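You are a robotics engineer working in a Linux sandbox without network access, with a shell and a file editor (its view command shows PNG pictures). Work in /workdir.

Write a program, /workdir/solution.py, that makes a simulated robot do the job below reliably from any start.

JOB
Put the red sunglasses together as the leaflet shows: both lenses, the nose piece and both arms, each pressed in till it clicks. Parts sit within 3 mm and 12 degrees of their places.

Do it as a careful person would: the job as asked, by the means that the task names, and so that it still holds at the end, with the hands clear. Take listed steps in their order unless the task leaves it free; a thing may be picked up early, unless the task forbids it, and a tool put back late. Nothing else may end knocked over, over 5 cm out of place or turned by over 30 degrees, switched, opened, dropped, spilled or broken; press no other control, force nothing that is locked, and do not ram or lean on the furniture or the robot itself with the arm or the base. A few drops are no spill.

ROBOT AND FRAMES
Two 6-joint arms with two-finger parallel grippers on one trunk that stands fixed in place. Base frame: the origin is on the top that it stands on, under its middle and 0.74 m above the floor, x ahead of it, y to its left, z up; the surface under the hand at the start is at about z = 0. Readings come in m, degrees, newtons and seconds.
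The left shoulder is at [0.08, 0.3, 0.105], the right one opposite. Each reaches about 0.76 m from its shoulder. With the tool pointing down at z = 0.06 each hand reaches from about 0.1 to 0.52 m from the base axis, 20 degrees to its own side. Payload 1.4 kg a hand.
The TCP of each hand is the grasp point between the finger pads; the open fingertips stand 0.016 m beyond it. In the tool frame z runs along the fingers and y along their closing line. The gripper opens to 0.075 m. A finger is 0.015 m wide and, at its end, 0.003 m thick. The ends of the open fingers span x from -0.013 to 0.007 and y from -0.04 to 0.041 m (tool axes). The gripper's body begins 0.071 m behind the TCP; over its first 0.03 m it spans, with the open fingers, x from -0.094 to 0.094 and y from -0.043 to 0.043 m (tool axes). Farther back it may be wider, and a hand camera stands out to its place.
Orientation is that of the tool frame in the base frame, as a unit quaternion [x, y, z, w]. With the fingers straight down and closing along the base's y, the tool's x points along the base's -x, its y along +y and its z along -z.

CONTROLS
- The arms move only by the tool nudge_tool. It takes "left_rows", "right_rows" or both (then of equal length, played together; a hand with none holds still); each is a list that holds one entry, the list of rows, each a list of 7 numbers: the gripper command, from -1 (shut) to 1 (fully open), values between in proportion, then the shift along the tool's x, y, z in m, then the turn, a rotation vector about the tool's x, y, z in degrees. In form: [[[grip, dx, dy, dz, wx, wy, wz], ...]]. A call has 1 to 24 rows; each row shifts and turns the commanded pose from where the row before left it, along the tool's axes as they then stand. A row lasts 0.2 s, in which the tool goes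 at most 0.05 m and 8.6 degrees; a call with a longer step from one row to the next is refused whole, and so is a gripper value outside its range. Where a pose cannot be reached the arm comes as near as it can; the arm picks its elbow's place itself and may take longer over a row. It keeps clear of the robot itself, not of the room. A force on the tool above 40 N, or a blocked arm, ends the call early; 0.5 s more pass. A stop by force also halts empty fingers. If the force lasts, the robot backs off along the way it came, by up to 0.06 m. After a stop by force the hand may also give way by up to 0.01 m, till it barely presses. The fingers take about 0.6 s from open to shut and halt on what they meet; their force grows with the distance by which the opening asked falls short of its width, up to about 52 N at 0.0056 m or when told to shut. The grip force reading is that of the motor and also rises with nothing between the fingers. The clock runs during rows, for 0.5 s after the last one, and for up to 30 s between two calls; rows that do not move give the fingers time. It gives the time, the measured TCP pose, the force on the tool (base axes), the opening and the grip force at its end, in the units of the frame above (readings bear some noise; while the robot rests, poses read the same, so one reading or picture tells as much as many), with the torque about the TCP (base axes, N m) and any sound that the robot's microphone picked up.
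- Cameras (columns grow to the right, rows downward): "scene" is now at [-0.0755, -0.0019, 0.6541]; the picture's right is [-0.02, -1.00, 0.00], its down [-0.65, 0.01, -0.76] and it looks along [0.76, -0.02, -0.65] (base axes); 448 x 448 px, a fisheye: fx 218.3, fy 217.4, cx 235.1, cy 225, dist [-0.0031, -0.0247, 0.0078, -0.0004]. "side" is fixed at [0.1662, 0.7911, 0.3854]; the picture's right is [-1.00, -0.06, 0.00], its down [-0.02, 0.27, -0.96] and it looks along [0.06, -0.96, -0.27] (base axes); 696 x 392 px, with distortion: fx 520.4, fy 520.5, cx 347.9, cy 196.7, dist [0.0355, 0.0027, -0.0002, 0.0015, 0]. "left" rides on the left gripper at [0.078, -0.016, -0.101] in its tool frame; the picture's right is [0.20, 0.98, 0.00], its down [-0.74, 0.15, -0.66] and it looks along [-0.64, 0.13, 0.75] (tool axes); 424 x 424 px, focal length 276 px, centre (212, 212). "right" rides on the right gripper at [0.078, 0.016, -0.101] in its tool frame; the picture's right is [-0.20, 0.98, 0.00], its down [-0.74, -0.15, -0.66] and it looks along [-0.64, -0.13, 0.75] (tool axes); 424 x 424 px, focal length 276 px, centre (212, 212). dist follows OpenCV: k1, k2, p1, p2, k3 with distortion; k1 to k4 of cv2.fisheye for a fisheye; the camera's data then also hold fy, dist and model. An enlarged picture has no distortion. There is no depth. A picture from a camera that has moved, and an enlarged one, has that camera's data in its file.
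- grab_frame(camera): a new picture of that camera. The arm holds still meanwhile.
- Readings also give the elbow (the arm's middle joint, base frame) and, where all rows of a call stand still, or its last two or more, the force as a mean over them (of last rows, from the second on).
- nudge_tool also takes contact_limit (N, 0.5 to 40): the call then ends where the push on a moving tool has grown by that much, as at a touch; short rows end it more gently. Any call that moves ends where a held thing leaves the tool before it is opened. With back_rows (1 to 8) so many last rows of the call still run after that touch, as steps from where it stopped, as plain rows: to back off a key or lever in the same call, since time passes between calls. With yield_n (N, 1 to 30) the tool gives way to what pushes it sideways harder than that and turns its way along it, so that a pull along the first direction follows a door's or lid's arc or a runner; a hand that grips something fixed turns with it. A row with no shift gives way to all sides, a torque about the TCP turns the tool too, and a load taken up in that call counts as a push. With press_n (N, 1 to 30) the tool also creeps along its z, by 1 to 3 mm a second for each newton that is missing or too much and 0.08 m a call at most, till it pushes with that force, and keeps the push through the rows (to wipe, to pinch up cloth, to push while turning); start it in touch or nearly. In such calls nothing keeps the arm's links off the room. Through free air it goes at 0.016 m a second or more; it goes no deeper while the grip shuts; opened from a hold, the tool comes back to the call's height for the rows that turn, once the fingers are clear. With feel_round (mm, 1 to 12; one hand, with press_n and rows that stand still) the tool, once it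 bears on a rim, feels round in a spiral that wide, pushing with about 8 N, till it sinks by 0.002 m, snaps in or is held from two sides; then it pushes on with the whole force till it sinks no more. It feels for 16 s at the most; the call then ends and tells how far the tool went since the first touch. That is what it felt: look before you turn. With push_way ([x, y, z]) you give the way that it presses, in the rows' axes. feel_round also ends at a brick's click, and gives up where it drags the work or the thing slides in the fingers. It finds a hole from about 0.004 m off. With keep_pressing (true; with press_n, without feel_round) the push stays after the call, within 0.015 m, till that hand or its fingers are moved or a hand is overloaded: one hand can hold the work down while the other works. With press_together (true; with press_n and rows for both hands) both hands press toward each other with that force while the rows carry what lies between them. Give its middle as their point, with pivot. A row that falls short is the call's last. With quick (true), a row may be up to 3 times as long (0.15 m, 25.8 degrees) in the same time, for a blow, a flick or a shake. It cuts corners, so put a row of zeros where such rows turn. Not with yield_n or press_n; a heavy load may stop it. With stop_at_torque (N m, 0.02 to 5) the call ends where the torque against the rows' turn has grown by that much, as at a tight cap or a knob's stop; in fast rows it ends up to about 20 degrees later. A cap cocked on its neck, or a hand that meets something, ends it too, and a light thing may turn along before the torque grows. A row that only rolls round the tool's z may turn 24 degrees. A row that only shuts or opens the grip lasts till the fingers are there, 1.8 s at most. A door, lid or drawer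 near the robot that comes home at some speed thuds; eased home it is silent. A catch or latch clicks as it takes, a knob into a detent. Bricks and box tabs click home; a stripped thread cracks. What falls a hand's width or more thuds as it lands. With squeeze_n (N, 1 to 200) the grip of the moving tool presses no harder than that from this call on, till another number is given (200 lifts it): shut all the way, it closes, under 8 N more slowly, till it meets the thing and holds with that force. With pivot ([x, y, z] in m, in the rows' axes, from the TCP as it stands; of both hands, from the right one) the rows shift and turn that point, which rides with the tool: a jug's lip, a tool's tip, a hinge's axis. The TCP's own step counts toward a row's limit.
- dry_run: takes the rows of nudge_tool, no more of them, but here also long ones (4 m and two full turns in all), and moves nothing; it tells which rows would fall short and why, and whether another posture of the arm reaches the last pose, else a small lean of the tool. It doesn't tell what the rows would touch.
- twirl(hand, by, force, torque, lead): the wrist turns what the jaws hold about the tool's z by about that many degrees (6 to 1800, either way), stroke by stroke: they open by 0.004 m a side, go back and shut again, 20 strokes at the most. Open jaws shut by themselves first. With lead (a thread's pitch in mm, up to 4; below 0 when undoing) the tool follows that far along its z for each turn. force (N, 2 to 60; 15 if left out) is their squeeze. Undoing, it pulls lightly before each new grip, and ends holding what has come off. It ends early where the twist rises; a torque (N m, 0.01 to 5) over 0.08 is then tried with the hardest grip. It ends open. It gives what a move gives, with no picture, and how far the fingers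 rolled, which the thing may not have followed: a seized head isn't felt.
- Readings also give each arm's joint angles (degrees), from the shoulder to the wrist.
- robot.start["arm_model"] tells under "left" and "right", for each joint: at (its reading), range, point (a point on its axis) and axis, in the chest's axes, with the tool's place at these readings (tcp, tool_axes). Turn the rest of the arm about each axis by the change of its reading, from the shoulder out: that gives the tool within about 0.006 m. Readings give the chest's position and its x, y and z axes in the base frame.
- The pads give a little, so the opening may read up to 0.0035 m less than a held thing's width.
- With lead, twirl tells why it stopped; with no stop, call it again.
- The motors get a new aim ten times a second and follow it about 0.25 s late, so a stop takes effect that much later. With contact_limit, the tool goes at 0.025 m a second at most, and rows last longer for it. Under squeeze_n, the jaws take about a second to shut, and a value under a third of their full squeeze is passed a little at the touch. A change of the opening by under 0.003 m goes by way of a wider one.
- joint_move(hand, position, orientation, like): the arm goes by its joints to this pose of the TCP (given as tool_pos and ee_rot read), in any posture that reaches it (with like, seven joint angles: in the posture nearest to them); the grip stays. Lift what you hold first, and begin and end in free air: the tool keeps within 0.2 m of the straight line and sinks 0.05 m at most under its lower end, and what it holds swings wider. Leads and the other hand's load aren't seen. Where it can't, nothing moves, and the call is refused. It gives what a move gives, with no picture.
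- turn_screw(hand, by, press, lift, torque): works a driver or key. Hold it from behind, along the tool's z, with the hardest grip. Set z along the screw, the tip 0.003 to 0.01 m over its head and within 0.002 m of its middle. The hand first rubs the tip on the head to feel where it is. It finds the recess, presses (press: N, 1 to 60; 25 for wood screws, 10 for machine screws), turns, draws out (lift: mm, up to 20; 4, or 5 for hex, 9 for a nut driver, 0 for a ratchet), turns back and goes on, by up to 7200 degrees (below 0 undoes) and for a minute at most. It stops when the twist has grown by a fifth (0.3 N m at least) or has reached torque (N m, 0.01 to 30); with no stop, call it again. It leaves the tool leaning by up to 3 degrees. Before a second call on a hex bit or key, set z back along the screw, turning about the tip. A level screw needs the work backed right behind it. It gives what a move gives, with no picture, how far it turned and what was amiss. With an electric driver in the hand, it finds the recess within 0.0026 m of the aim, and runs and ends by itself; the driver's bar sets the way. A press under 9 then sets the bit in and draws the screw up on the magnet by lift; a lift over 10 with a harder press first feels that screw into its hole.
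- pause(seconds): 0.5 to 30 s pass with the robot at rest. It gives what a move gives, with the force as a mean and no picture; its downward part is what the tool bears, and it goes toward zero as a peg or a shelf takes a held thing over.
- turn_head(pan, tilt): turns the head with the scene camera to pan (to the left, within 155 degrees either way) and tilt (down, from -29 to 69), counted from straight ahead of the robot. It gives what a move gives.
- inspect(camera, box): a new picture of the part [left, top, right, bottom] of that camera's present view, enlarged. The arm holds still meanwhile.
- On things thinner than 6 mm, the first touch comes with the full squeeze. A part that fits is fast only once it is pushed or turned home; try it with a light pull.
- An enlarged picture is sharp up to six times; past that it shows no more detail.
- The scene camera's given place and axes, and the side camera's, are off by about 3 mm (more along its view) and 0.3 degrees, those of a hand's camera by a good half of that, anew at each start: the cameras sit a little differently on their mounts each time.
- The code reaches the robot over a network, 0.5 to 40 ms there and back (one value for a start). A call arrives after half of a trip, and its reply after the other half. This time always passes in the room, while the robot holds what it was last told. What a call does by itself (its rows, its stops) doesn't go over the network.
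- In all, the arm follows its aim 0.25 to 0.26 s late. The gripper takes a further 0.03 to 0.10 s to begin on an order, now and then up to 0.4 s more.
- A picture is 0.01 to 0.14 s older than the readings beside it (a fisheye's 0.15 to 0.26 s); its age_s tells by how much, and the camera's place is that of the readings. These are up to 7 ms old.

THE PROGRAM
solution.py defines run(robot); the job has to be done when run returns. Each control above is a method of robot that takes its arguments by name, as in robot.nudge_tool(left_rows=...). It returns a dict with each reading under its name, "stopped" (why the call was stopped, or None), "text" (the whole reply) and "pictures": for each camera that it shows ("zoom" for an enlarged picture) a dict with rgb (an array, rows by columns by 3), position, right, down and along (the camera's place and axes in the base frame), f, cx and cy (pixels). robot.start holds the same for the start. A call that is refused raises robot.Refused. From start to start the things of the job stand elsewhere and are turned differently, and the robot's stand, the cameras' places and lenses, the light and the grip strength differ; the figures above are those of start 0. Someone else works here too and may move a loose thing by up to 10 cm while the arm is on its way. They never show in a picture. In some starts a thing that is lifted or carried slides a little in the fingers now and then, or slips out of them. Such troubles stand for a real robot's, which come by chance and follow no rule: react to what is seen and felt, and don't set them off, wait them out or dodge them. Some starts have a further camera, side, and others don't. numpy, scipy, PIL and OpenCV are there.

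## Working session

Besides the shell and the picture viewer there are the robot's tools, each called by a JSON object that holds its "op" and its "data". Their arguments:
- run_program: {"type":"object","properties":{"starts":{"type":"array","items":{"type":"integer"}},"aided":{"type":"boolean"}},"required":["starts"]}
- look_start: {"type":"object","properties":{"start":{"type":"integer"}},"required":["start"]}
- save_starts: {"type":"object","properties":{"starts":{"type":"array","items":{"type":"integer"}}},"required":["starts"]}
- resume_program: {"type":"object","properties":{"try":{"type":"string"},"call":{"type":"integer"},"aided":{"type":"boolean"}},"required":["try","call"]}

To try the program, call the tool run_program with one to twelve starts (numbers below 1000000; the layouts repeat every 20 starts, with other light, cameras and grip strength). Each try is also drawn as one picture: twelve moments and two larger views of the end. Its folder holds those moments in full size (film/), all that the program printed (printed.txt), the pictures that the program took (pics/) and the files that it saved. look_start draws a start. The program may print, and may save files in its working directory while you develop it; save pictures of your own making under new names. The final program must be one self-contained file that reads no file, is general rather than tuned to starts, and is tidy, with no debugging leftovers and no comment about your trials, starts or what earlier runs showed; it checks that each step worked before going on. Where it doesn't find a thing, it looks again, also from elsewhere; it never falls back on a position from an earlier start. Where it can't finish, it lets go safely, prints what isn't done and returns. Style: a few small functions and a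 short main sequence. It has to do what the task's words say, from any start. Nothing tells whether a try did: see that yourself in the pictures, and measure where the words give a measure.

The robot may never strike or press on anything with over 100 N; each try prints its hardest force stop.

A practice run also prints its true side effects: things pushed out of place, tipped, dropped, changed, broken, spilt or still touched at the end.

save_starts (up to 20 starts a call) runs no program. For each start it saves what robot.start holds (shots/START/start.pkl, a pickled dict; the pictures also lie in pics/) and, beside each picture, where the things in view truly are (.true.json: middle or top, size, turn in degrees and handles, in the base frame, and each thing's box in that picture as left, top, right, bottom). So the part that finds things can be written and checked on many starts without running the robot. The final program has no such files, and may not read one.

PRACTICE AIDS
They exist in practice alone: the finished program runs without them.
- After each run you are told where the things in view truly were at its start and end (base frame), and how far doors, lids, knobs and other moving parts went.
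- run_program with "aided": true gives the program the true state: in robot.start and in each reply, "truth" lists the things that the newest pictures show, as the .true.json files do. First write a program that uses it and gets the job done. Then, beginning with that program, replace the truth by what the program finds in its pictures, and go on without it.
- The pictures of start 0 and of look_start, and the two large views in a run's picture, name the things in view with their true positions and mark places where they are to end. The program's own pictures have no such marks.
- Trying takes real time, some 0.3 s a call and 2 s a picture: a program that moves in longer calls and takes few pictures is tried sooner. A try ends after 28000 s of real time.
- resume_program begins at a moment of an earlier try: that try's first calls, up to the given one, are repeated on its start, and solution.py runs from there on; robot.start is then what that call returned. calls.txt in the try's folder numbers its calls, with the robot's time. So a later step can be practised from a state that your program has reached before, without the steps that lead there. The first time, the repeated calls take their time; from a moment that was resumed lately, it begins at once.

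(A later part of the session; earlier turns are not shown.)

```bash
cd /workdir && cat src/a_head.py src/b_shapes.py src/c_sight.py
```

```text
"""Assemble the sunglasses: both lenses, the nose piece, then both arms.

Poses are 4 x 4 matrices in the base frame, in metres. Parts are located by fitting their outlines to
pictures; a hand's reading is corrected by what its own camera shows.
"""
import itertools
import re
from collections import namedtuple
from contextlib import suppress

import cv2
import numpy as np
from numpy.linalg import inv, norm
from scipy.ndimage import map_coordinates
from scipy.sparse.csgraph import dijkstra
from scipy.spatial import ConvexHull, KDTree
from scipy.spatial.transform import Rotation

MM = 0.001
UNITS = np.repeat([MM, np.pi / 180], 3)
BOARD_TOP = 8 * MM


class Trouble(Exception):
    """A step did not come out as intended."""


# ---------------------------------------------------------------- poses

def pose(position=(0, 0, 0), rotation=np.eye(3)):
    m = np.eye(4)
    m[:3, :3], m[:3, 3] = rotation, position
    return m


def shift(x=0.0, y=0.0, z=0.0):
    """A translation, given in millimetres."""
    return pose(np.array([x, y, z]) * MM)


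def turn(axes, *degrees):
    return pose(rotation=Rotation.from_euler(axes, degrees if degrees[1:] else degrees[0], degrees=True).as_matrix())


def twist(step):
    return pose(step[:3], Rotation.from_rotvec(step[3:]).as_matrix())


def offset(a, b):
    """The shift and rotation vector that lead from pose a to pose b, in the axes of a."""
    m = inv(a) @ b
    return np.r_[m[:3, 3], Rotation.from_matrix(m[:3, :3]).as_rotvec()]


def apart(a, b):
    """Distance in millimetres and angle in degrees between two poses."""
    step = offset(a, b)
    return norm(step[:3]) / MM, np.degrees(norm(step[3:]))


def between(a, b, mm, degrees):
    """Evenly spaced poses from a (left out) to b."""
    distance, angle = apart(a, b)
    count = int(max(distance / mm, angle / degrees)) + 1
    step = offset(a, b)
    return [a @ twist(step * (i + 1) / count) for i in range(count)]


def place(m, points):
    return points @ m[:3, :3].T + m[:3, 3]


def raised(tool, mm):
    """The tool's pose drawn back upward, as steeply as can be without either finger moving sideways."""
    way = np.cross(tool[:3, 1], np.cross([0, 0, 1], tool[:3, 1]))
    return shift(*mm * way / norm(way)) @ tool


def heading(m):
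    return np.degrees(np.arctan2(m[1, 0], m[0, 0]))


DOWN = turn('y', 180)


# ---------------------------------------------------------------- shapes (given in millimetres)

def oval(a, b, power=2, count=24):
    angle = np.arange(count) * 2 * np.pi / count
    c, s = np.cos(angle), np.sin(angle)
    return np.c_[a * c, b * s] / (abs(c) ** power + abs(s) ** power)[:, None] ** (1 / power)


def oblong(x0, x1, y0, y1, radius=0.4):
    angle = np.radians([0, 45, 90])
    corner = np.c_[abs(x1 - x0) / 2 + radius * (np.cos(angle) - 1), abs(y1 - y0) / 2 + radius * (np.sin(angle) - 1)]
    return np.r_[corner, (corner * [-1, 1])[::-1], -corner, (corner * [1, -1])[::-1]] + [(x0 + x1) / 2, (y0 + y1) / 2]


def solid(sections, at=np.eye(4)):
    """A closed surface through the (outline, height) sections, as a grid of points."""
    grid = np.array([np.c_[outline, np.full(len(outline), z)] for outline, z in sections]) * MM
    caps = np.broadcast_to(grid.mean(1, keepdims=True), grid.shape)
    return place(at, np.r_[caps[:1], grid, caps[-1:]])


def corners(shape):
    return np.concatenate([grid.reshape(-1, 3) for grid in shape])


def moved(shape, m):
    return [place(m, grid) for grid in shape]


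def frame_shape():
    """Lying on its front, the brow toward +x; the rims count as filled."""
    rim = [(0.85, 0), (0, 0.85), (0, 5), (0.85, 5.85)]
    socket = [(oblong(-7.5 + d, 7.5 - d, -5.15 + d, 5.15 - d, 1.9), z) for d, z in ((0, 0), (0, 14.5), (0.5, 15))]
    shape = [solid([(oblong(2.65, 13.15, -9, 9), z) for z in (0, 5.85)]),
             solid([(oval(r, r, count=12), z) for r, z in ((2.1, 5), (2.1, 11.5), (1.4, 12.5))], shift(8))]
    for side in (-1, 1):
        shape.append(solid([(oval(24 - d, 30 - d, 3, 48), z) for d, z in rim], shift(y=34.4 * side)))
        shape.append(solid(socket, shift(7.9, 68.3 * side)))
    return shape


def nose_shape():
    """Standing on its hole, the wings toward -x."""
    head = solid([(oval(r, r), z) for r, z in ((5.35, 0), (6.17, 0.7), (6.17, 13.15), (5.35, 14))])
    wing = [(oblong(-20.1 + d, -d, -1.8 + d, 1.8 - d), z) for d, z in ((0.3, 0.4), (0, 0.8), (0, 12.5), (0.3, 12.9))]
    return [head] + [solid(wing, shift(-1, 4.65 * side) @ turn('z', -6.7 * side)) for side in (-1, 1)]


def finger_shape(width, whole=False):
    """Both fingers in the tool frame, at this opening in millimetres."""
    sections = [(-32.4, 6.5, 0.8, 7.85, -14), (-20.1, 6.2, 0, 5.45, 0), (-8, 7, 0, 2.2, 14.8), (-7, 5.8, 0, 1.9, 16)]
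    sections = [(-90, 8, 1, 24, -60), (-65, 8, 1, 22, -45)] * whole + sections
    half = width / 2 + 0.6
    return [solid([(oblong(x0, x1, side * (half + y0), side * (half + y1)), z) for x0, x1, y0, y1, z in sections])
            for side in (-1, 1)]


def lens_shape():
    return [solid([(oval(19.5 - d, 25.5 - d, 3, 48), z) for d, z in ((5, 0), (0, 3.2), (0, 3.6))])]


def temple_shape(foot=0, top=136):
    """An arm standing on its tenon, the tip bent toward -x: the stretch between two heights."""
    sections = np.array([(0, 0, 3.5, 1.4), (0.5, 0, 3.87, 1.8), (10.1, 0, 3.87, 1.8), (10.11, 0, 6.4, 2.5), (10.5, 0, 6.67, 2.83),
                         (46, 0, 5.16, 2.85), (85, 0, 3.9, 2.85), (107, -3.5, 4, 2.85), (136, -17.7, 3.5, 2.85)])
    heights = np.unique(np.clip(sections[:, 0], foot, top))
    middle, wide, thick = (np.interp(heights, sections[:, 0], column) for column in sections.T[1:])
    return [solid([(oblong(x - a, x + a, -b, b, 0.5), z) for z, x, a, b in zip(heights, middle, wide, thick)])]


def block_shape():
    return [solid([(oblong(-20, 20, -14, 14, 2.5), z) for z in (0, 30)])]


# ---------------------------------------------------------------- fitting shapes to pictures

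def warmth(rgb):
    return (rgb[..., 0] - rgb[..., 1]) / (rgb[..., 0] + rgb[..., 1] + 10)


def redness(rgb):
    return np.clip(warmth(rgb), -0.15, 0.4) / 0.35


def woodiness(rgb):
    return np.clip(warmth(rgb), -0.15, 0.1) / 0.2


def brownness(rgb):
    return -np.minimum(abs(warmth(rgb) - 0.06), 0.2) / 0.13


def blueness(rgb):
    return np.clip((rgb[..., 2] + 3) / (rgb[..., :2].max(-1) + 3) - 0.75, -0.05, 0.3) / 0.2


def shade(rgb):
    return np.log(np.percentile(rgb[..., 1], 70) / (rgb[..., 1] + 1))


def greyness(rgb):
    """Bluer than the board and the table, or colourless and in shade."""
    colourless = np.clip((0.11 - abs(warmth(rgb))) / 0.06, 0, 1)
    return np.minimum(blueness(rgb) + colourless * np.clip(2 * shade(rgb) - 1.1, 0, 1), 1.3)


def red_or_black(rgb):
    return np.maximum(redness(rgb), np.clip(2 * shade(rgb) - 1.7, -1, 1.1))


def darkness(rgb):
    return -rgb[..., 1] / 60


def is_green(rgb, by):
    return rgb[..., 1] > by * rgb[..., ::2].max(-1)


def colour_gain(picture, fallback):
    """Channel gains that undo the colour cast, judged by the green board if enough of it shows."""
    rgb = picture['rgb'][::3, ::3].astype(np.float32)
    board = rgb[is_green(rgb, 1.08)]
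    return fallback if board.size < 0.15 * rgb.size else [0.75, 1, 0.73] / np.median(board / board[:, 1:2], axis=0)


def camera_pose(picture):
    axes = Rotation.from_matrix(np.c_[picture['right'], picture['down'], picture['along']])
    return pose(picture['position'], axes.as_matrix())


class View:
    """A picture and the pose that it was taken from."""

    def __init__(self, picture, camera=None, gain=1):
        self.picture, self.gain = picture, gain
        self.rgb = cv2.GaussianBlur((picture['rgb'] * gain).astype(np.float32), (0, 0), 0.8)
        self.camera = camera_pose(picture) if camera is None else camera
        self.f, self.centre = picture['f'], np.array([picture['cx'], picture['cy']]) - 0.5
        self.size = np.array(self.rgb.shape[1::-1])
        self.hidden = np.zeros(self.rgb.shape[:2], bool)

    def crop(self, point, radius):
        """The part of the view within so many millimetres of a point."""
        half = radius * self.scale(pose(point))
        (u0, v0), (u1, v1) = np.clip(self.pixels(point) + [[-half], [half]], [[0, 0], [8, 8]], self.size - [[8], [0]]).astype(int)
        picture = dict(self.picture, rgb=self.picture['rgb'][v0:v1, u0:u1], cx=self.picture['cx'] - u0, cy=self.picture['cy'] - v0)
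        part = View(picture, self.camera, self.gain)
        part.hidden = self.hidden[v0:v1, u0:u1]
        return part

    def pixels(self, points):
        local = (points - self.camera[:3, 3]) @ self.camera[:3, :3]
        flat = local[..., :2] / np.maximum(local[..., 2:], MM)
        if self.picture.get('model') == 'fisheye':
            radius = norm(flat, axis=-1, keepdims=True) + 1e-9
            angle = np.arctan(radius)
            flat = flat / radius * angle * np.polyval([*self.picture['dist'][::-1], 1], angle ** 2)
        return flat * self.f + self.centre

    def on_level(self, pixels, z):
        """The points at height z that an undistorted picture shows at these pixels."""
        rays = np.insert((pixels - self.centre) / self.f, 2, 1, axis=-1) @ self.camera[:3, :3].T
        return self.camera[:3, 3] + rays * (z - self.camera[2, 3]) / rays[..., 2:]

    def share(self, points):
        """How fully a thing, given by its points, shows: less at the picture's edge, and less if seen from low down."""
        ray = self.camera[:3, 3] - points.mean(0)
        return np.mean((abs(self.pixels(points) / self.size - 0.5) < 0.5).all(1)) * min(1, 2.2 * ray[2] / norm(ray))

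    def depth(self, points):
        return (points - self.camera[:3, 3]) @ self.camera[:3, 2]

    def scale(self, m):
        """Pixels per millimetre at this pose."""
        return self.f * MM / max(self.depth(m[:3, 3]), 20 * MM)

    def draw(self, shape, m):
        """The shape's mask, and the pairs of model points where its surface turns out of sight."""
        mask, folds = np.zeros(self.hidden.shape, np.uint8), []
        for grid in shape:
            here = self.pixels(place(m, grid))
            beside = np.roll(here, -1, 1)
            a, b = beside[1:] - here[:-1], here[1:] - beside[:-1]
            front = a[..., 0] * b[..., 1] < a[..., 1] * b[..., 0]
            quads = np.stack([here[:-1], beside[:-1], beside[1:], here[1:]], 2)[front]
            for quad in np.round(np.clip(quads, -1e4, 1e4) * 16).astype(np.int32):
                cv2.fillConvexPoly(mask, quad, 1, shift=4)
            for axis, ends in enumerate((np.roll(grid, -1, 1)[:-1], grid[1:])):
                fold = front != np.roll(front, 1, axis)
                folds.append(np.stack([grid[:-1][fold], ends[fold]], 1))
        return mask, np.concatenate(folds)

    def hide(self, shape, m, margin=0.7):
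        """Ignore what this shape covers, with a margin in millimetres."""
        if self.depth(place(m, corners(shape))).min() > 10 * MM:
            size = 2 * int(margin * self.scale(m) + 1.5) + 1
            self.hidden |= cv2.dilate(self.draw(shape, m)[0], np.ones((size, size))) > 0

    def hide_hull(self, points):
        mask, points = np.zeros(self.hidden.shape, np.uint8), points[self.depth(points) > 10 * MM]
        if len(points) > 2:
            self.hidden |= cv2.fillConvexPoly(mask, cv2.convexHull(np.clip(self.pixels(points), -1e4, 1e4).astype(np.int32)), 1) > 0

    def outline(self, shape, m, spacing=2.5):
        """Model points on the visible outline, and its outward normals in the picture."""
        mask, folds = self.draw(shape, m)
        along = np.diff(self.pixels(place(m, folds)), axis=1)[:, 0]
        length = np.minimum(norm(along, axis=1), 2000)
        total = np.cumsum(length)
        marks = np.arange(spacing / 2, length.sum(), spacing)
        k = np.searchsorted(total, marks)
        points = folds[k, 1] + (folds[k, 0] - folds[k, 1]) * ((total[k] - marks) / length[k])[:, None]
        normals = along[k, ::-1] * [1, -1] / norm(along[k], axis=1, keepdims=True)
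        at = self.pixels(place(m, points))
        ahead, behind = (sample(mask, at + d * normals, 0) for d in (1.8, -1.8))
        normals[ahead > 0] *= -1
        keep = (ahead != behind) & (at > 3).all(1) & (at < self.size - 4).all(1) & ~sample(self.hidden, at, 0)
        return points[keep], normals[keep]


def sample(image, pixels, order=1):
    return map_coordinates(image, [pixels[..., 1], pixels[..., 0]], order=order, mode='nearest')


def find_edges(view, colour, at, normals, reach):
    """How far along each normal the colour ends, in pixels, and whether it clearly does."""
    steps = np.arange(-reach - 2, reach + 2.01, 0.5)
    profile = sample(colour, at[:, None] + steps[:, None] * normals[:, None])
    fall, steps = profile[:, :-6] - profile[:, 6:], steps[3:-3]
    peaks = (fall[:, 1:-1] >= fall[:, :-2]) & (fall[:, 1:-1] > fall[:, 2:])
    k = np.argmax(peaks * np.minimum(fall[:, 1:-1], 0.8) * np.exp(-(steps[1:-1] / reach) ** 2), 1)
    rows = np.arange(len(at))
    a, b, c = (fall[rows, k + i] for i in range(3))
    distance = steps[k + 1] + np.clip(0.25 * (a - c) / np.minimum(a - 2 * b + c, -1e-6), -0.5, 0.5)
    return distance, peaks[rows, k] & (b > 0.2) & ~sample(view.hidden, at + distance[:, None] * normals, 0)


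def fit(shape, tint, guess, views, doubt, reaches=(3, 2, 1.2, 0.7, 0.4, 0.4), start=None, axes=None):
    """Refine a pose by the outline. Returns it, and the share of the outline that the pictures bear out.

    doubt: how far the guess may be off (mm, degrees) along and about the axes, by default the base's through its middle."""
    axes = pose(place(guess, corners(shape).mean(0))) if axes is None else axes
    inner, colours = inv(axes) @ guess, [tint(view.rgb) for view in views]
    shape, m = moved(shape, inner), axes if start is None else start @ inv(inner)
    stiffness = 1 / (doubt * UNITS) ** 2
    for reach in reaches:
        matches = []
        for view, colour in zip(views, colours):
            points, normals = view.outline(shape, m)
            at, pixels = view.pixels(place(m, points)), max(2.5, reach * view.scale(m))
            distance, found = find_edges(view, colour, at, normals, pixels)
            matches.append((view, points, normals, at + distance[:, None] * normals, found, pixels))
        for _ in range(3):
            lhs, rhs, agree = np.diag(stiffness), -stiffness * offset(axes, m), []
            for view, points, normals, edges, found, pixels in matches:
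                gaps = [((view.pixels(place(m @ twist(step), points)) - edges) * normals).sum(1)
                        for step in np.eye(7, 6, -1) * 1e-5]
                slope = (np.array(gaps[1:]) - gaps[0]) / 1e-5
                weight = found / (1 + (gaps[0] / (pixels / 4)) ** 2) / pixels ** 2
                lhs, rhs = lhs + slope * weight @ slope.T, rhs - slope * weight @ gaps[0]
                agree.append(found & (abs(gaps[0]) < 0.5 * pixels))
            m = m @ twist(np.linalg.solve(lhs, rhs))
    agree = np.concatenate(agree)
    return m @ inner, agree.sum() / max(len(agree), 40)


def slide(shape, tint, guesses, views, reach, axes=None):
    """Move each guess to where its outline best meets the colour's edges. Returns the poses, the most convincing first.

    They move by up to reach millimetres along two axes, by default across the view."""
    middle, count = place(guesses[0], corners(shape).mean(0)), 2j * int(reach * views[0].scale(guesses[0]) + 1) + 1j
    grid = np.moveaxis(np.mgrid[-1:1:count, -1:1:count], 0, -1)
    steps = reach * MM * grid @ (views[0].camera[:3, :2] if axes is None else axes).T
    votes, voters = np.zeros((len(guesses), *grid.shape[:2])), np.full(len(guesses), 10)
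    for view in views:
        shifts, blur = view.pixels(middle + steps) - view.pixels(middle), max(1.0, 0.6 * view.scale(guesses[0]))
        span = int(abs(shifts).max()) + 1
        slopes = np.stack(np.gradient(cv2.GaussianBlur(tint(view.rgb), (0, 0), blur))[::-1], -1) * ~view.hidden[..., None] * blur
        slopes = np.pad(slopes / np.hypot(norm(slopes, axis=-1, keepdims=True), 0.15), ((span,), (span,), (0,)))
        for i, guess in enumerate(guesses):
            points, normals = view.outline(shape, guess, 4)
            tally = np.zeros((2 * span + 1, 2 * span + 1))
            for (u, v), normal in zip(np.round(view.pixels(place(guess, points))).astype(int), normals.astype(np.float32)):
                tally -= slopes[v:v + 2 * span + 1, u:u + 2 * span + 1] @ normal
            votes[i] += sample(tally, shifts + span)
            voters[i] += len(points)
    votes = (votes / voters[:, None, None] - 0.02 * (grid ** 2).sum(-1)).reshape(len(guesses), -1)
    return [pose(steps.reshape(-1, 3)[votes[i].argmax()]) @ guesses[i] for i in np.argsort(-votes.max(1))]
```

```bash
cd /workdir && cat src/d_kin.py src/e_hand.py src/f_route.py
```

```text
# ---------------------------------------------------------------- the robot's build

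WRIST = shift(43.3, 0, 166.7)
UPPER_ARM, FOREARM, ELBOW_BEND, WRIST_LINK = 264.0, 252.2, 13.76, 73.8
LOWEST, HIGHEST = np.array([-140, -80, 8, -85, -80, -117]), np.array([140, 112, 165, 86, 80, 117])


def links(side, q):
    """Poses of the shoulder, the elbow, the wrist and the tool at these joint angles."""
    shoulder = shift(60, 300 * side, 105) @ turn('z', q[0]) @ shift(20)
    elbow = shoulder @ turn('y', q[1]) @ shift(z=UPPER_ARM)
    wrist = elbow @ turn('y', q[2] - ELBOW_BEND) @ shift(z=FOREARM) @ turn('y', q[3] + ELBOW_BEND) @ shift(z=WRIST_LINK)
    return shoulder, elbow, wrist, wrist @ turn('XZ', -q[4], -q[5]) @ WRIST


def joints(side, tool):
    """The joint angles that put the tool at this pose."""
    x, y, z = (tool @ inv(WRIST))[:3, 3] / MM - [60, 300 * side, 105]
    swing = np.degrees(np.arctan2(y, x))
    pitch, lean, roll = Rotation.from_matrix((turn('z', -swing) @ tool @ DOWN)[:3, :3]).as_euler('YXZ', degrees=True)
    out = np.hypot(x, y) - 20 + WRIST_LINK * np.sin(np.radians(pitch))
    up = z + WRIST_LINK * np.cos(np.radians(pitch))
    bend = np.arccos(np.clip((out ** 2 + up ** 2 - UPPER_ARM ** 2 - FOREARM ** 2) / (2 * UPPER_ARM * FOREARM), -1, 1))
    lift = np.degrees(np.arctan2(out, up) - np.arctan2(FOREARM * np.sin(bend), UPPER_ARM + FOREARM * np.cos(bend)))
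    bend = np.degrees(bend) + ELBOW_BEND * (bend > 0)
    return np.array([swing, lift, bend, 180 + pitch - lift - bend, lean, roll])


def hull(points):
    """A convex body: its corner points and its bounding planes."""
    body, axes = ConvexHull(points), np.r_[np.eye(3), -np.eye(3)]
    box = np.c_[axes, -(points @ axes.T).max(0)]
    return points[body.vertices], np.unique(np.round(np.r_[body.equations, box], 4), axis=0)


def brick(x0, x1, y0, y1, z0, z1):
    return np.array(list(itertools.product((x0, x1), (y0, y1), (z0, z1)))) * MM


def hand_bodies(side, width):
    """Convex bodies round the fingers, the rail, the motor and the camera, in the tool frame."""
    bodies, half = [], width / 2
    for s in (-1, 1):
        levels = [brick(x0, 8, s * half, s * (half + thick), z, z)
                  for x0, thick, z in ((-8, 3, 16), (-33, 9, -14), (-66, 23, -45), (-92, 25, -52), (-92, 25, -75))]
        bodies += [np.concatenate(levels[i:i + 2]) for i in range(4)]
    motor = corners([solid([(oval(31, 31, count=12), z) for z in (-190, -80)], shift(-43))])
    camera = brick(68, 102, -17 * side - 17, -17 * side + 17, -126, -88)
    stalk = brick(-20, 80, -17 * side - 7, 7 * side, -125, -106)
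    return bodies + [brick(-94, 10, -44, 44, -105, -58), motor, camera, stalk]


def covered(points, spacing=10):
    """Points all over the convex body round these, about so many millimetres apart."""
    weights = np.array([(a, b, 16 - a - b) for a in range(17) for b in range(17 - a)]) / 16
    return thinned((weights @ points[ConvexHull(points).simplices]).reshape(-1, 3), spacing)


def thinned(points, spacing):
    return points[np.unique(np.round(points / MM / spacing), axis=0, return_index=True)[1]]


def rod(a, b, radius, step=8):
    """Balls (x, y, z, radius) along a line; radius and step in millimetres."""
    count = int(norm(np.subtract(b, a)) / MM / step) + 2
    return np.c_[np.linspace(a, b, count), np.full(count, radius * MM)]


def balls_on(points, m, radius=1.0):
    return np.c_[place(m, points), np.full(len(points), radius * MM)]


class Room:
    """What a hand must keep clear of: balls round the things, and the surface underneath."""

    def __init__(self, side, width, balls, floor, load=None):
        self.side, self.balls, self.floor = side, balls, floor
        bodies = [hull(points) for points in hand_bodies(side, width) + ([] if load is None else [load])]
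        self.points = np.concatenate([points for points, _ in bodies])
        self.planes = np.concatenate([planes for _, planes in bodies])
        self.firsts = np.cumsum([0] + [len(planes) for _, planes in bodies[:-1]])
        self.low, self.high = self.points.min(0), self.points.max(0)

    def gap(self, tool):
        """The distance from the hand to the nearest thing, in millimetres, up to 35."""
        centres, radii = place(inv(tool), self.balls[:, :3]), self.balls[:, 3:]
        near = (np.maximum(self.low - centres, centres - self.high) < radii + 35 * MM).all(1)
        depths = self.planes[:, :3] @ centres[near].T + self.planes[:, 3:]
        return (np.maximum.reduceat(depths, self.firsts) - radii[near].T).min(initial=35 * MM) / MM

    def height(self, tool):
        points = place(tool, self.points)
        return (points[:, 2] - self.floor(points)).min() / MM

    def free(self, tool):
        return min(self.gap(tool), self.height(tool))


class Hand:
    """One arm. Its true pose is the reading, amended by what its camera has shown of the joints' and the survey's errors."""

    def __init__(self, robot, name):
        self.robot, self.name, self.side = robot, name, 1 if name == 'left' else -1
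        self.reply, self.grip, self.heard = robot.start, 1.0, ''
        self.picture, self.gain = robot.start['pictures'][name], 1
        self.load = self.hold = self.origin = self.lost = None
        self.chance = np.random.default_rng(0)
        self.errors, self.certainty = np.zeros(9), np.diag(1 / np.array([1.4, 0.7, 0.7, 2.2, 1.4, 1.8, 4, 4, 1]) ** 2)
        self.correction, self.evidence = np.eye(4), None
        self.home = np.minimum(joints(self.side, self.reading), HIGHEST - 6)
        self.mount = inv(self.reading) @ camera_pose(self.picture)

    @property
    def reading(self):
        rotation = Rotation.from_quat(self.reply[self.name + '_ee_rot']).as_matrix()
        return pose(self.reply[self.name + '_tool_pos'], rotation)

    @property
    def pose(self):
        return self.correction @ self.model(joints(self.side, self.reading), self.errors)

    @property
    def width(self):
        return self.reply[self.name + '_width'] / MM

    @property
    def camera(self):
        return self.pose @ self.mount

    def model(self, q, errors):
        return shift(*errors[6:]) @ links(self.side, q + errors[:6])[3]

    def angles(self, tool):
        """The joint readings with which the tool truly has this pose."""
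        return joints(self.side, inv(self.correction @ shift(*self.errors[6:])) @ tool) - self.errors[:6]

    def correct(self, error, point, turned=False):
        """Take it that the hand truly is where this transform would move it, as seen at a point."""
        self.correction = error @ self.correction
        weights = np.repeat([1, 1.3 * turned], 3) / max(1, norm(point - self.camera[:3, 3]) / 0.17) ** 2
        self.evidence = joints(self.side, self.reading), self.pose, point, weights

    def learn(self):
        """Before leaving a place, turn the correction made there into knowledge of the lasting errors."""
        if self.evidence:
            q, true, point, weights = self.evidence
            misfits = [offset(pose(point), self.model(q, self.errors + step) @ inv(true) @ pose(point)) for step in np.eye(10, 9, -1) / 100]
            misfits = np.array(misfits) * weights / UNITS
            slope = (misfits[1:] - misfits[0]) * 100
            self.certainty += slope @ slope.T
            self.errors = self.errors - np.linalg.solve(self.certainty, slope @ misfits[0])
        self.correction, self.evidence = np.eye(4), None

    def reaches(self, tool, spare=0.0):
        q = self.angles(tool)
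        if (q < LOWEST + spare).any() or (q > HIGHEST - spare).any():
            return False
        shoulder, elbow, _, _ = links(self.side, q)
        own_arm = np.r_[rod(shoulder[:3, 3], elbow[:3, 3], 0, 20), rod(shoulder[:3, 3], (-0.1, 0.3 * self.side, 0), 0, 20)]
        bulges = place(tool, np.array([[85, -17 * self.side, -107], [-25, 0, -80], [-43, 0, -160]]) * MM)
        return (norm(own_arm[:, None, :3] - bulges, axis=2) / MM > np.array([64, 127, 152]) + spare).all()

    def play(self, rows, **options):
        for i in range(0, len(rows), 24):
            self.reply = self.robot.nudge_tool(**{self.name + '_rows': [rows[i:i + 24]]}, **options)
            self.heard += ' '.join(line for line in self.reply['text'].splitlines() if line.startswith('heard'))
            emptied = 'left the tool' in str(self.reply['stopped'])
            if self.load and (emptied or self.width < self.hold.width - 4):
                kind, self.load = self.load.kind, None
                self.lost = Thing(kind, pose((*self.pose[:2, 3], BOARD_TOP)) @ kind.rests[0])
                raise Trouble(f'the {kind.name} slipped out')
            short = any(float(metres) > 8 * MM for metres in re.findall(r'short by ([\d.]+) m', self.reply['text']))
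            if short or (self.reply['stopped'] and not emptied):
                raise Trouble(f'the {self.name} hand was stopped')

    def trace(self, path):
        """Go through these true poses, one a row."""
        aims = [self.reading] + [links(self.side, self.angles(tool))[3] for tool in path]
        steps = [offset(a, b) for a, b in zip(aims, aims[1:])]
        self.play([[self.grip, *step[:3].tolist(), *np.degrees(step[3:]).tolist()] for step in steps])

    def move(self, goal, mm):
        """Go straight to a pose, by this many millimetres a row."""
        self.trace(between(self.pose, goal, mm, 7))

    def settle(self, goal, mm, within=0.6):
        for _ in range(4):
            self.move(goal, mm)
            distance, angle = apart(self.pose, goal)
            if distance < within and angle < 1:
                return
        if distance > 5:
            raise Trouble(f'the {self.name} hand fell short')

    def rise(self, mm):
        self.settle(raised(self.pose, mm), 4, within=3)

    def jaws(self, width, **options):
        """Open or shut to a width in millimetres."""
        self.grip = float(np.clip(width / 37.5 - 1, -1, 1))
        self.play([[self.grip, 0, 0, 0, 0, 0, 0]] * 3, **options)

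    def press(self, force):
        """Creep straight down till the push reaches this force."""
        self.play([[self.grip, 0, 0, 0, 0, 0, 0]] * 8, press_n=force, push_way=(-self.pose[2, :3]).tolist())

    def look(self, points, margin=5):
        """A picture from this hand's camera, enlarged round the points."""
        picture = enlarge(self.robot, self.name, View(self.picture, self.camera), points, margin)
        self.gain = colour_gain(picture, self.gain)
        return picture

    def limbs(self):
        """Rows of balls along the upper arm, the forearm and the wrist."""
        shoulder, elbow, wrist, _ = (m[:3, 3] for m in links(self.side, joints(self.side, self.pose)))
        bend = wrist - WRIST_LINK * MM * self.pose[:3, 2]
        return [rod(shoulder * [0.75, 1, 0], shoulder, 55, 20), rod(shoulder, elbow, 45, 20), rod(elbow, bend, 45, 20), rod(bend, wrist, 60, 20)]

    def balls(self):
        """Balls round the arm, with the berth that the robot keeps between its arms."""
        skin = np.concatenate([covered(points, 16) for points in hand_bodies(self.side, self.width)])
        return np.concatenate([balls_on(skin, self.pose, 26), *self.limbs()])

    def mask_in(self, view, own=False, arm=False):
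        view.hide(finger_shape(self.width, whole=True), self.pose)
        bodies = hand_bodies(self.side, self.width)
        for points in [bodies[3], *bodies[7:9 if own else None]]:
            view.hide_hull(place(self.pose, points))
        for balls in self.limbs() if arm else []:
            view.hide_hull(np.concatenate([ball[:3] + np.r_[np.eye(3), -np.eye(3)] * ball[3] for ball in balls]))

    def find_mount(self):
        """The camera sits a little off its nominal place: measure that by the open fingertips."""
        fingers = finger_shape(self.width)
        view = View(self.look(place(self.pose, corners(fingers))), self.camera)
        seen, _ = fit(fingers, darkness, self.pose, [view], (5, 5, 5, 0.01, 0.01, 0.01), (4, 3, 2, 1, 0.7, 0.7))
        self.mount = inv(seen) @ view.camera


def enlarge(robot, name, view, points, margin):
    """An enlarged picture of what lies round the points in a camera's whole view; margin in millimetres."""
    at = view.pixels(points)
    low, high = np.clip([at.min(0), at.max(0)], 0, view.size)
    distance = norm(points.mean(0) - view.camera[:3, 3])
    half = np.clip((high - low).max() / 2 + margin * MM / distance * view.f, view.size.max() / 12, view.size.min() / 2)
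    middle = np.clip((low + high) / 2, half, view.size - half)
    box = [int(round(value)) for value in (*(middle - half), *(middle + half))]
    return robot.inspect(camera=name, box=box)['pictures']['zoom']


def plan_route(hand, goal, room, margin):
    """Poses to pass through on straight lines that stay in reach and clear of everything."""
    start = hand.pose
    ends = [(end, room.gap(end), room.height(end)) for end in (start, goal)]

    def allowed(tool):
        away = [0.3 * apart(end, tool)[0] - 1.5 for end, _, _ in ends]
        gap = min(margin, *(end[1] + more for end, more in zip(ends, away)))
        height = min(margin, *(end[2] + more for end, more in zip(ends, away)))
        return room.gap(tool) > gap and room.height(tool) > height and (hand.reaches(tool, -1.5 * (away[1] < 6)) or away[0] < 3)

    def is_open(a, b):
        return all(allowed(tool) for tool in between(a, b, 9, 4)[::-1])

    if is_open(start, goal):
        return [goal]
    nodes, known, chance = [start, goal], {}, hand.chance
    first, last = joints(hand.side, start), joints(hand.side, goal)
    nodes += [tool for tool in (shift(z=up) @ end for end in (start, goal) for up in (30, 60)) if allowed(tool)]
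    for spread in (0.7, 1.0, 1.5, 2.0):
        for _ in range(120):
            q = first + (last - first) * chance.uniform(-0.1, 1.1) + spread * chance.normal(0, [12, 14, 14, 16, 4, 25])
            tool = links(hand.side, q)[3]
            if tool[2, 3] < 0.28 and tool[0, 3] < 0.47 and hand.reaches(tool, 2) and allowed(tool):
                nodes.append(tool)
        marks = np.array([place(tool, np.eye(4, 3) * 0.1).ravel() for tool in nodes])
        cost = norm(marks[:, None] - marks, axis=2) + 0.05
        for _ in range(150):
            for edge in (edge for edge, fine in known.items() if not fine):
                cost[edge] = 0
            before = dijkstra(cost, indices=0, return_predecessors=True)[1]
            path = [1]
            while before[path[0]] >= 0:
                path.insert(0, before[path[0]])
            if path[0] != 0:
                break
            for edge in zip(path, path[1:]):
                if edge not in known:
                    known[edge] = is_open(nodes[edge[0]], nodes[edge[1]])
                if not known[edge]:
                    break
            else:
                return [nodes[i] for i in path[1:]]
    raise Trouble(f'no clear way for the {hand.name} hand')


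def follow(hand, route):
    for tool in route:
        hand.settle(tool, 25, within=4)


def travel(hand, goal, room):
    if max(apart(hand.pose, goal)) > 4:
        hand.learn()
        follow(hand, plan_route(hand, goal, room, 14))
```

```bash
cd /workdir && cat src/g_things.py src/h_survey.py src/i_bench.py
```

```text
# ---------------------------------------------------------------- the things of the job

def filled(shape, spacing=4):
    """Points all over a shape's surface, about so many millimetres apart."""
    points = []
    for grid in shape:
        count = int(norm(np.diff(grid, axis=0), axis=2).max() / MM / spacing * 2) + 2
        rings = np.linspace(grid[:-1], grid[1:], count).reshape(-1, *grid.shape[1:])
        count = int(norm(grid - np.roll(grid, 1, 1), axis=2).max() / MM / spacing * 2) + 2
        points.append(np.linspace(rings, np.roll(rings, 1, 1), count).reshape(-1, 3))
    return thinned(np.concatenate(points), spacing)


class Kind:
    """How a sort of thing looks, and in which attitudes it can lie on a level surface."""

    def __init__(self, name, shape, tint, attitudes=(np.eye(4),), yaws=range(0, 360, 15)):
        self.name, self.shape, self.tint, self.yaws = name, shape, tint, yaws
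        self.points = filled(shape)
        self.middle = (self.points.min(0) + self.points.max(0)) / 2
        self.radius = norm(self.points - self.middle, axis=1).max() / MM
        self.rests = [pose(-place(m, self.middle) * [1, 1, 0] - place(m, self.points).min(0) * [0, 0, 1]) @ m for m in attitudes]


class Thing:
    """A thing at a pose. lean: by how many degrees its tilt is in doubt; block: what it stands in."""

    def __init__(self, kind, at, lean=1.0, block=None):
        self.kind, self.pose, self.lean, self.block = kind, at, lean, block
        self.shape = temple_shape(BLOCK_DEPTH) if block else kind.shape

    @property
    def middle(self):
        return place(self.pose, self.kind.middle)

    @property
    def points(self):
        return place(self.pose, self.kind.points)

    @property
    def balls(self):
        return balls_on(self.kind.points[~in_rims(self.kind.points, 0.5)] if self.kind is FRAME else self.kind.points, self.pose)

    @property
    def tint(self):
        """On the bare table a shadow looks as grey as the nose piece does."""
        return blueness if self.kind is NOSE and self.points[:, 2].min() < BOARD_TOP / 2 else self.kind.tint

    @property
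    def leans(self):
        return max(rest[2, :3] @ self.pose[2, :3] for rest in self.kind.rests) < np.cos(np.radians(5))

    @property
    def as_gripped(self):
        """The pose that grips refer to: a lens is taken as if it lay level."""
        if self.kind is not LENS:
            return self.pose
        return pose((*self.middle[:2], self.points[:, 2].min())) @ turn('z', heading(self.pose))

    def lies_on(self, other):
        return KDTree(other.points[:, :2]).query(self.points[:, :2])[0].min() < 2 * MM


def in_rims(points, margin):
    """Which of these points, given in the frame's axes, lie within the rims or so many millimetres round them."""
    x, y = abs(points[..., 0]) / MM, abs(points[..., 1]) / MM
    return (x / (24 + margin)) ** 3 + (abs(y - 34.4) / (30 + margin)) ** 3 < 1


FRAME = Kind('frame', frame_shape(), redness)
BLOCK = Kind('block', block_shape(), woodiness, yaws=range(0, 180, 15))
STAND = Kind('stand', [solid([(oval(15, 15), z) for z in (-14, -1)])], darkness)
LENS = Kind('lens', lens_shape(), brownness, yaws=range(0, 180, 15))
NOSE = Kind('nose piece', nose_shape(), greyness, [np.eye(4), turn('x', 180)] + [turn('zx', -a * 6.7, a * 90) for a in (1, -1)])
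TEMPLE = Kind('arm', temple_shape(), red_or_black, [turn('x', 90), turn('x', -90)], range(0, 360, 6))
LOOKALIKES = {FRAME: (LENS, NOSE, TEMPLE, BLOCK, STAND), LENS: (LENS,), NOSE: (STAND,), TEMPLE: (FRAME, TEMPLE), BLOCK: ()}
LEANS = {LENS: (13, 28), NOSE: (24,), TEMPLE: (5,)}
STAND_HEIGHT, BLOCK_FLOOR, BLOCK_DEPTH, RIM_HEIGHT = 14, 4, 26, 5.85

# entry: the height over the seat at which a part meets the frame; clear: a place over the seat where it shows against
# the board; play: how far off it may be and still find its way in. In millimetres.
Seat = namedtuple('Seat', 'name kind pose entry clear play')
SEATS = [Seat('left lens', LENS, shift(0, 34.4, 1.5), 4.4, (0, 0, 30), 1.7),
         Seat('right lens', LENS, shift(0, -34.4, 1.5), 4.4, (0, 0, 30), 1.7),
         Seat('nose piece', NOSE, shift(8, 0, 5.85), 6.65, (20, 0, 40), 1.3),
         Seat('left arm', TEMPLE, shift(7.9, 68.3, 4.9), 10.1, (0, 0, 26), 1.0),
         Seat('right arm', TEMPLE, shift(7.9, -68.3, 4.9), 10.1, (0, 0, 26), 1.0)]


def pinch(tips, tilt):
    """The tool's pose with the lowest corners of its fingertips at this pose, tilted about its closing line."""
    return tips @ DOWN @ shift(z=-7.5 * abs(np.sin(np.radians(tilt)))) @ turn('y', tilt) @ shift(z=-16)


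class Grip:
    """A way to hold a part: the tool's pose in the part's frame, the widths held and opened to, and a price.

    final: whether the part can be fitted in it; give: how many millimetres higher it still catches; skews: turns from
    which shutting the jaws brings the part into it; roll: how the part is tipped when it is set down."""

    def __init__(self, tool, width, opening, price, final, give, skews=(0,), roll=np.eye(4)):
        self.pose, self.width, self.opening, self.price = tool, width, opening, price
        self.final, self.give, self.skews, self.roll = final, give, skews, roll


def span(points, tool):
    """The width in millimetres of what the shutting jaws would meet of these points."""
    x, y, z = place(inv(tool), points).T / MM
    between_pads = y[(abs(x) < 8) & (z < 15)]
    return np.ptp(between_pads) if len(between_pads) else 0


def lens_grips():
    """Across the short way or, to get it out of a corner, any other way."""
    grips = []
    for yaw, opening, price in ((90, 54, 0), (-90, 54, 0), (90, 46, 4), (70, 54, 8), (110, 54, 8), (45, 60, 12), (135, 60, 12),
                                (0, 60, 6), (20, 60, 10), (160, 60, 10)):
        tool = pinch(shift(z=0.3) @ turn('z', yaw), 0)
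        grips.append(Grip(tool, span(corners(LENS.shape), tool) - 0.8, opening, price, not price, 7, (0, 180)))
    return grips


def nose_grips():
    """Across the head: upright or tilted, with the jaws wide or narrow. Only one way round can the camera see the wings."""
    return [Grip(pinch(shift(z=4 - abs(tilt) / 20) @ turn('z', yaw), tilt), 13.2, opening, (34 - opening + abs(tilt)) / 3,
                 yaw == 0, 4 - abs(tilt) / 12, skews)
            for yaw, tilt in itertools.product((0, 180), (0, 15, -15, 28, -28))
            for opening, skews in ((34, (0, 12, -12)), (24, (0,)))]


def endways_grips():
    """From the nose piece's head to both wing tips or to one: to move it as it lies or, tilted one way to take it and
    the other way to leave it, to let it topple onto its next face."""
    grips, moves, topples = [], [(0, 0), (20, 20), (-20, -20)], [(30, -32), (-30, 32)]
    for rest, yaw, tilts in [*itertools.product(NOSE.rests, (90, -90), moves + topples),
                             *itertools.product(NOSE.rests[:2], (67, 113, -67, -113), moves)]:
        take, leave = (inv(rest) @ pinch(shift(z=1.5) @ turn('z', yaw), tilt) for tilt in tilts)
        tipped = rest @ leave @ inv(take)
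        lands = max(NOSE.rests, key=lambda other: other[2, :3] @ tipped[2, :3])
        if lands[2, 2] >= rest[2, 2]:
            roll = inv(lands) @ pose(-place(tipped, NOSE.points).min(0) * [0, 0, 1]) @ tipped
            grips.append(Grip(take, 27, 40, 10 + abs(abs(yaw) - 90) / 4, False, 4, roll=roll))
    return grips


def temple_grips():
    """Across the flat of a standing arm; across the edges of one that lies, leaning far over its tip."""
    standing = [Grip(pinch(shift(-3, 0, 69) @ turn('z', yaw), tilt), 4.6, 60, yaw / 20 - tilt / 3, True, 1)
                for yaw in (0, 180) for tilt in (0, -10, -20)]
    return standing + [Grip(pinch(shift(z=62) @ turn('zxz', -90, 90, yaw) @ shift(z=-2.55), tilt), 8.5, 30, 30 + tilt / 3, True, 1.5)
                       for yaw in (0, 180) for tilt in (-35, -27)]


GRIPS = {LENS: lens_grips(), NOSE: nose_grips() + endways_grips(), TEMPLE: temple_grips()}
SQUEEZE = {LENS: 20, NOSE: 30, TEMPLE: 40}


# ---------------------------------------------------------------- finding things

def overview(robot):
    """The work area as one large view from the head, pieced together from enlarged pictures."""
    whole = View(robot.grab_frame(camera='scene')['pictures']['scene'])
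    camera = pose(whole.camera[:3, 3]) @ turn('xzy', 180, -90, -30)
    picture = dict(rgb=np.zeros((720, 1300, 3), np.uint8), f=1000, cx=650, cy=360)
    ground = View(picture, camera).on_level(np.moveaxis(np.mgrid[:720, :1300][::-1], 0, -1), 0)
    best = np.zeros((720, 1300))
    for x, y in itertools.product((140, 370), (260, 0, -260)):
        tile = View(enlarge(robot, 'scene', whole, place(shift(x, y), brick(-130, 130, -145, 145, 0, 0)), 0))
        at = tile.pixels(ground).astype(np.float32)
        inside = np.minimum(at, tile.size - 1 - at).min(2)
        picture['rgb'][inside > best] = cv2.remap(tile.picture['rgb'], at, None, cv2.INTER_LINEAR)[inside > best]
        best = np.maximum(best, inside)
    view = View(picture, camera, colour_gain(picture, 1))
    view.hidden = best < 2
    return view


def find_board(view):
    """The board's pose, with x away from the robot, and half its length and width."""
    outlines, _ = cv2.findContours((is_green(view.rgb, 1.2) & ~view.hidden).astype(np.uint8), cv2.RETR_EXTERNAL, cv2.CHAIN_APPROX_NONE)
    if not outlines:
        raise Trouble('the board is not to be seen')
    edge = view.on_level(max(outlines, key=cv2.contourArea)[:, 0], BOARD_TOP)
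    middle, _, angle = cv2.minAreaRect((edge[:, :2] / MM).astype(np.float32))
    board = shift(*middle, BOARD_TOP / MM) @ turn('z', (angle + 45) % 90 - 45)
    return board, abs(place(inv(board), edge)[:, :2]).max(0)


def blobs(view, kind, level):
    """The middles of the patches of about this kind's size that stand out by its colour."""
    size = int(2.4 * min(kind.radius, 35) * view.scale(pose(view.on_level(view.size / 2, level))))
    colour = (blueness if kind is NOSE else kind.tint)(view.rgb).astype(np.float32)
    patches = (cv2.morphologyEx(colour, cv2.MORPH_TOPHAT, np.ones((size, size))) > 0.6) & ~view.hidden
    _, _, sizes, middles = cv2.connectedComponentsWithStats(cv2.morphologyEx(patches.astype(np.uint8), cv2.MORPH_OPEN, np.ones((3, 3))))
    spots = view.on_level(middles[1:], level)
    return [spot for spot, area in zip(spots, sizes[1:, cv2.CC_STAT_AREA])
            if view.depth(spot) > 0 and 0.06 < area / (kind.radius * view.scale(pose(spot))) ** 2 < 4]


def recognise(view, kind, spot, level, close):
    """The pose in which a thing of this kind, lying on this level near the spot, best explains the view, and how well.

    In a close view it may also lean or lie higher."""
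    view, results = view.crop(spot, 2 * kind.radius + 10), []
    tilts = [np.eye(4)] + [turn('zxz', -bearing, lean, bearing) for bearing in range(0, 360, 45) if close for lean in LEANS[kind]]
    doubt, reaches = ((8, 8, 6, 8, 8, 10), (3, 2, 1.5, 1, 0.7, 0.7)) if close else ((5, 5, 0.2, 0.5, 0.5, 10), (3, 2, 1.5, 1.5))

    def grounded(m, middle):
        height = (place(m, kind.middle) - place(m, kind.points).min(0))[2]
        return pose(view.on_level(view.pixels(middle), level + height) - place(m, kind.middle)) @ m

    for rest in kind.rests:
        guesses = [grounded(tilt @ turn('z', yaw) @ rest, spot) for tilt in tilts for yaw in kind.yaws]
        tint = Thing(kind, guesses[0]).tint
        for guess in slide(kind.shape, tint, guesses, [view], 0.6 * kind.radius)[:6 if close else 3]:
            m, quality = fit(kind.shape, tint, grounded(guess, place(guess, kind.middle)), [view], doubt, reaches)
            results.append((m, quality - 0.08 * (rest is not kind.rests[0])))
    m, quality = max(results, key=lambda result: result[1])
    m = right_way_round(view, m) if close and kind is NOSE else m
    return grounded(m, place(m, kind.middle)) if place(m, kind.points)[:, 2].min() < level + 2.5 * MM else m, quality


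def right_way_round(view, m):
    """A nose piece's outline hardly tells its ends apart: go by whether the end in sight shows the hole."""
    flip = shift(z=14) @ turn('x', 180)
    eye = place(inv(m), view.camera[:3, 3])
    facing = m if eye[2] > 0 else m @ flip
    hole, ring = (np.median(sample(view.rgb[..., 1], view.pixels(place(facing, np.insert(oval(r, r), 2, 14, 1) * MM)))) for r in (1.2, 4.3))
    return m if abs(eye[2]) < 0.35 * norm(eye) else facing @ flip if hole < 0.7 * ring else facing


def standing_arm(view, block):
    """The arm that stands in this block, if there is one."""
    shape, foot = temple_shape(BLOCK_DEPTH), block.pose @ shift(z=BLOCK_FLOOR)
    view = view.crop(place(foot, TEMPLE.middle), 90)
    fits = [fit(shape, TEMPLE.tint, foot @ turn('z', yaw), [view], (1, 1, 0.2, 2, 2, 1), (6, 4, 2.5, 2.5), axes=foot) for yaw in (0, 180)]
    m, quality = max(fits, key=lambda result: result[1])
    return Thing(TEMPLE, m, block=block) if quality > 0.45 else None


class Bench:
    """What is known of the work area: the board, the frame, the loose parts and the seats that they belong in."""

    def __init__(self, robot):
        self.robot, self.hands = robot, [Hand(robot, 'left'), Hand(robot, 'right')]
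        self.board = self.half = self.frame = None
        self.fixtures, self.loose, self.hints, self.seated, self.empty = [], [], [], [], list(SEATS)
        self.misses = []

    def things(self):
        """Everything that rests on the bench."""
        return [self.frame] * (self.frame is not None) + self.seated + self.fixtures + self.loose

    def other(self, hand):
        return self.hands[hand is self.hands[0]]

    def floor(self, points, margin=4):
        """The height to stay above: the board, the bare table round it, and room for unknown things farther out."""
        beyond = abs(place(inv(self.board), points)[..., :2]) - self.half
        outside = np.where((beyond[..., 1] > 0.07) | (points[..., 0] < -0.02), 0.06, 0)
        return np.where(beyond.max(-1) < margin * MM, BOARD_TOP, outside)

    def ground(self, points, margin=1.5, rims=RIM_HEIGHT):
        """The floor with the frame's rims on it."""
        return self.floor(points, 2.5 * margin) + rims * MM * in_rims(place(inv(self.frame.pose), points), margin)

    def bedded(self, view, kind, m):
        """This pose, moved along the line of sight till the thing rests on the ground, unless it seems to lie on something else."""
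        points, drops = place(m, kind.points), np.arange(-10, 7, 0.5)
        ray = points.mean(0) - view.camera[:3, 3]
        steps = drops[:, None] * MM * ray / abs(ray[2])
        gaps = [(points + step)[:, 2] - self.ground(points + step, -1.5, 4.5) for step in steps]
        return pose(steps[np.argmin(np.minimum(abs(np.min(gaps, 1)) / MM, 1.5) + 0.1 * abs(drops))]) @ m

    def furniture(self):
        """Balls round the head's post and the leaflet, which leans away behind the board."""
        post = [balls_on(np.insert(oval(r, r, count=24), 2, z, 1) * MM, np.eye(4), 9)
                for r, z in ((47, 10), (47, 24), (47, 38), (43, 58), (32, 76), (28, 96))]
        leaflet = np.array([(25 + 0.6 * z, y, z) for y in range(-320, 321, 20) for z in range(0, 270, 20)]) * MM
        return [*post, rod((0, 0, 0.1), (-0.15, 0, 0.45), 24), balls_on(leaflet, self.board @ pose((self.half[0], 0, 0)), 12)]

    def room(self, hand, width=None, skip=()):
        """The room round a hand as it is now or, given a width, round the empty hand with the other one gone."""
        skip = [*skip, *(thing for thing in self.seated if thing.kind is LENS)]
        balls = self.furniture() + [thing.balls for thing in self.things() if thing not in skip]
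        if width is not None:
            return Room(hand.side, width, np.concatenate(balls), self.ground)
        other = self.other(hand)
        balls += [other.balls()] + ([carried(other).balls] if other.load else [])
        return Room(hand.side, hand.width, np.concatenate(balls), self.ground, hand.load and place(hand.load.pose, corners(hand.load.shape)))

    def view(self, hand, picture, target=None):
        """A hand's picture, with the hands and whatever may be confused with the target masked out."""
        view = View(picture, hand.camera, hand.gain)
        for each in self.hands:
            each.mask_in(view, own=each is hand)
        loads = [carried(each) for each in self.hands if each.load and each.load is not target]
        target = next((carried(each) for each in self.hands if target and each.load is target), target)
        for thing in self.things() + loads if target else []:
            nearer = thing.kind in (BLOCK, TEMPLE) and view.depth(thing.middle) < view.depth(target.middle)
            if thing is not target and (nearer or thing.kind in LOOKALIKES[target.kind] or thing.block is target):
                view.hide(thing.shape, thing.pose, 1.0)
        return view

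    def survey(self):
        """Find everything afresh in the head's view."""
        self.robot.turn_head(pan=0, tilt=62)
        view = overview(self.robot)
        if self.board is None:
            self.board, self.half = find_board(view)
        for hand in self.hands:
            hand.mask_in(view, arm=True)
        view.hide_hull(self.furniture()[2][:, :3] * [1.25, 1.25, 1])
        view.hide_hull(self.furniture()[0][:, :3] * [1.25, 1.25, 0])
        frames = self.find(view, FRAME, 1, enough=0.55)
        if not frames:
            raise Trouble('the frame is not to be seen')
        for thing in self.seated:
            thing.pose = frames[0].pose @ inv(self.frame.pose) @ thing.pose
        self.frame, self.loose, self.hints = frames[0], [], []
        if not self.fixtures:
            self.fixtures = self.find(view, BLOCK, 2)
            self.fixtures += [Thing(STAND, lens.pose) for lens in self.find(view, LENS, 2, height=STAND_HEIGHT)]
        self.gather(view)
        for thing in list(self.loose):
            if not thing.block and (thing.lies_on(self.frame) or np.ptp(self.floor(thing.points, 2))):
                self.loose.remove(thing)
                self.hints.insert(0, thing)
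        self.hints += [hand.lost for hand in self.hands if hand.lost]

    def gather(self, view, close=False):
        """Add the loose parts that the view shows."""
        standing = [standing_arm(view, block) for block in self.fixtures if block.kind is BLOCK]
        self.loose += [arm for arm in standing if arm and not near(arm.middle, self.loose)][:self.missing(TEMPLE)]
        for kind in (LENS, NOSE, TEMPLE):
            for thing in self.things():
                if thing.kind is not STAND and (thing.kind is not FRAME or kind is TEMPLE):
                    view.hide(thing.shape, thing.pose, 1.5)
            self.loose += self.find(view, kind, self.missing(kind), close)

    def missing(self, kind):
        known = self.loose + [hand.load for hand in self.hands if hand.load]
        return sum(seat.kind is kind for seat in self.empty) - sum(thing.kind is kind for thing in known)

    def find(self, view, kind, count, close=False, height=0, enough=0.75):
        """Up to so many things of this kind, the most convincing first. Doubtful places are kept as hints."""
        results, stands = [], [thing for thing in self.fixtures if thing.kind is STAND and kind is LENS]
        for spot in blobs(view, kind, BOARD_TOP + kind.rests[0][2, 3] + 8 * MM) if count > 0 else []:
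            level = float(self.floor(spot, -kind.radius * close)) + (STAND_HEIGHT if near(spot, stands) else height) * MM
            if level < 0.05 and place(inv(self.board), spot)[0] < self.half[0] + 15 * MM:
                m, quality = recognise(view, kind, spot, level, close)
                m, quality = self.bedded(view, kind, m) if close else m, quality * view.share(place(m, kind.points))
                results += [(quality, Thing(kind, m, 1 + close))] if quality > 0.4 else []
        found = []
        for quality, thing in sorted(results, key=lambda result: -result[0]):
            if len(found) < count and not near(thing.middle, found, 20):
                (found if quality > enough else self.hints).append(thing)
        return found


def near(point, things, mm=12):
    return [thing for thing in things if norm((thing.middle - point)[:2]) < mm * MM]


def carried(hand):
    """The hand's load, at its pose in the base frame."""
    return Thing(hand.load.kind, hand.pose @ hand.load.pose)
```

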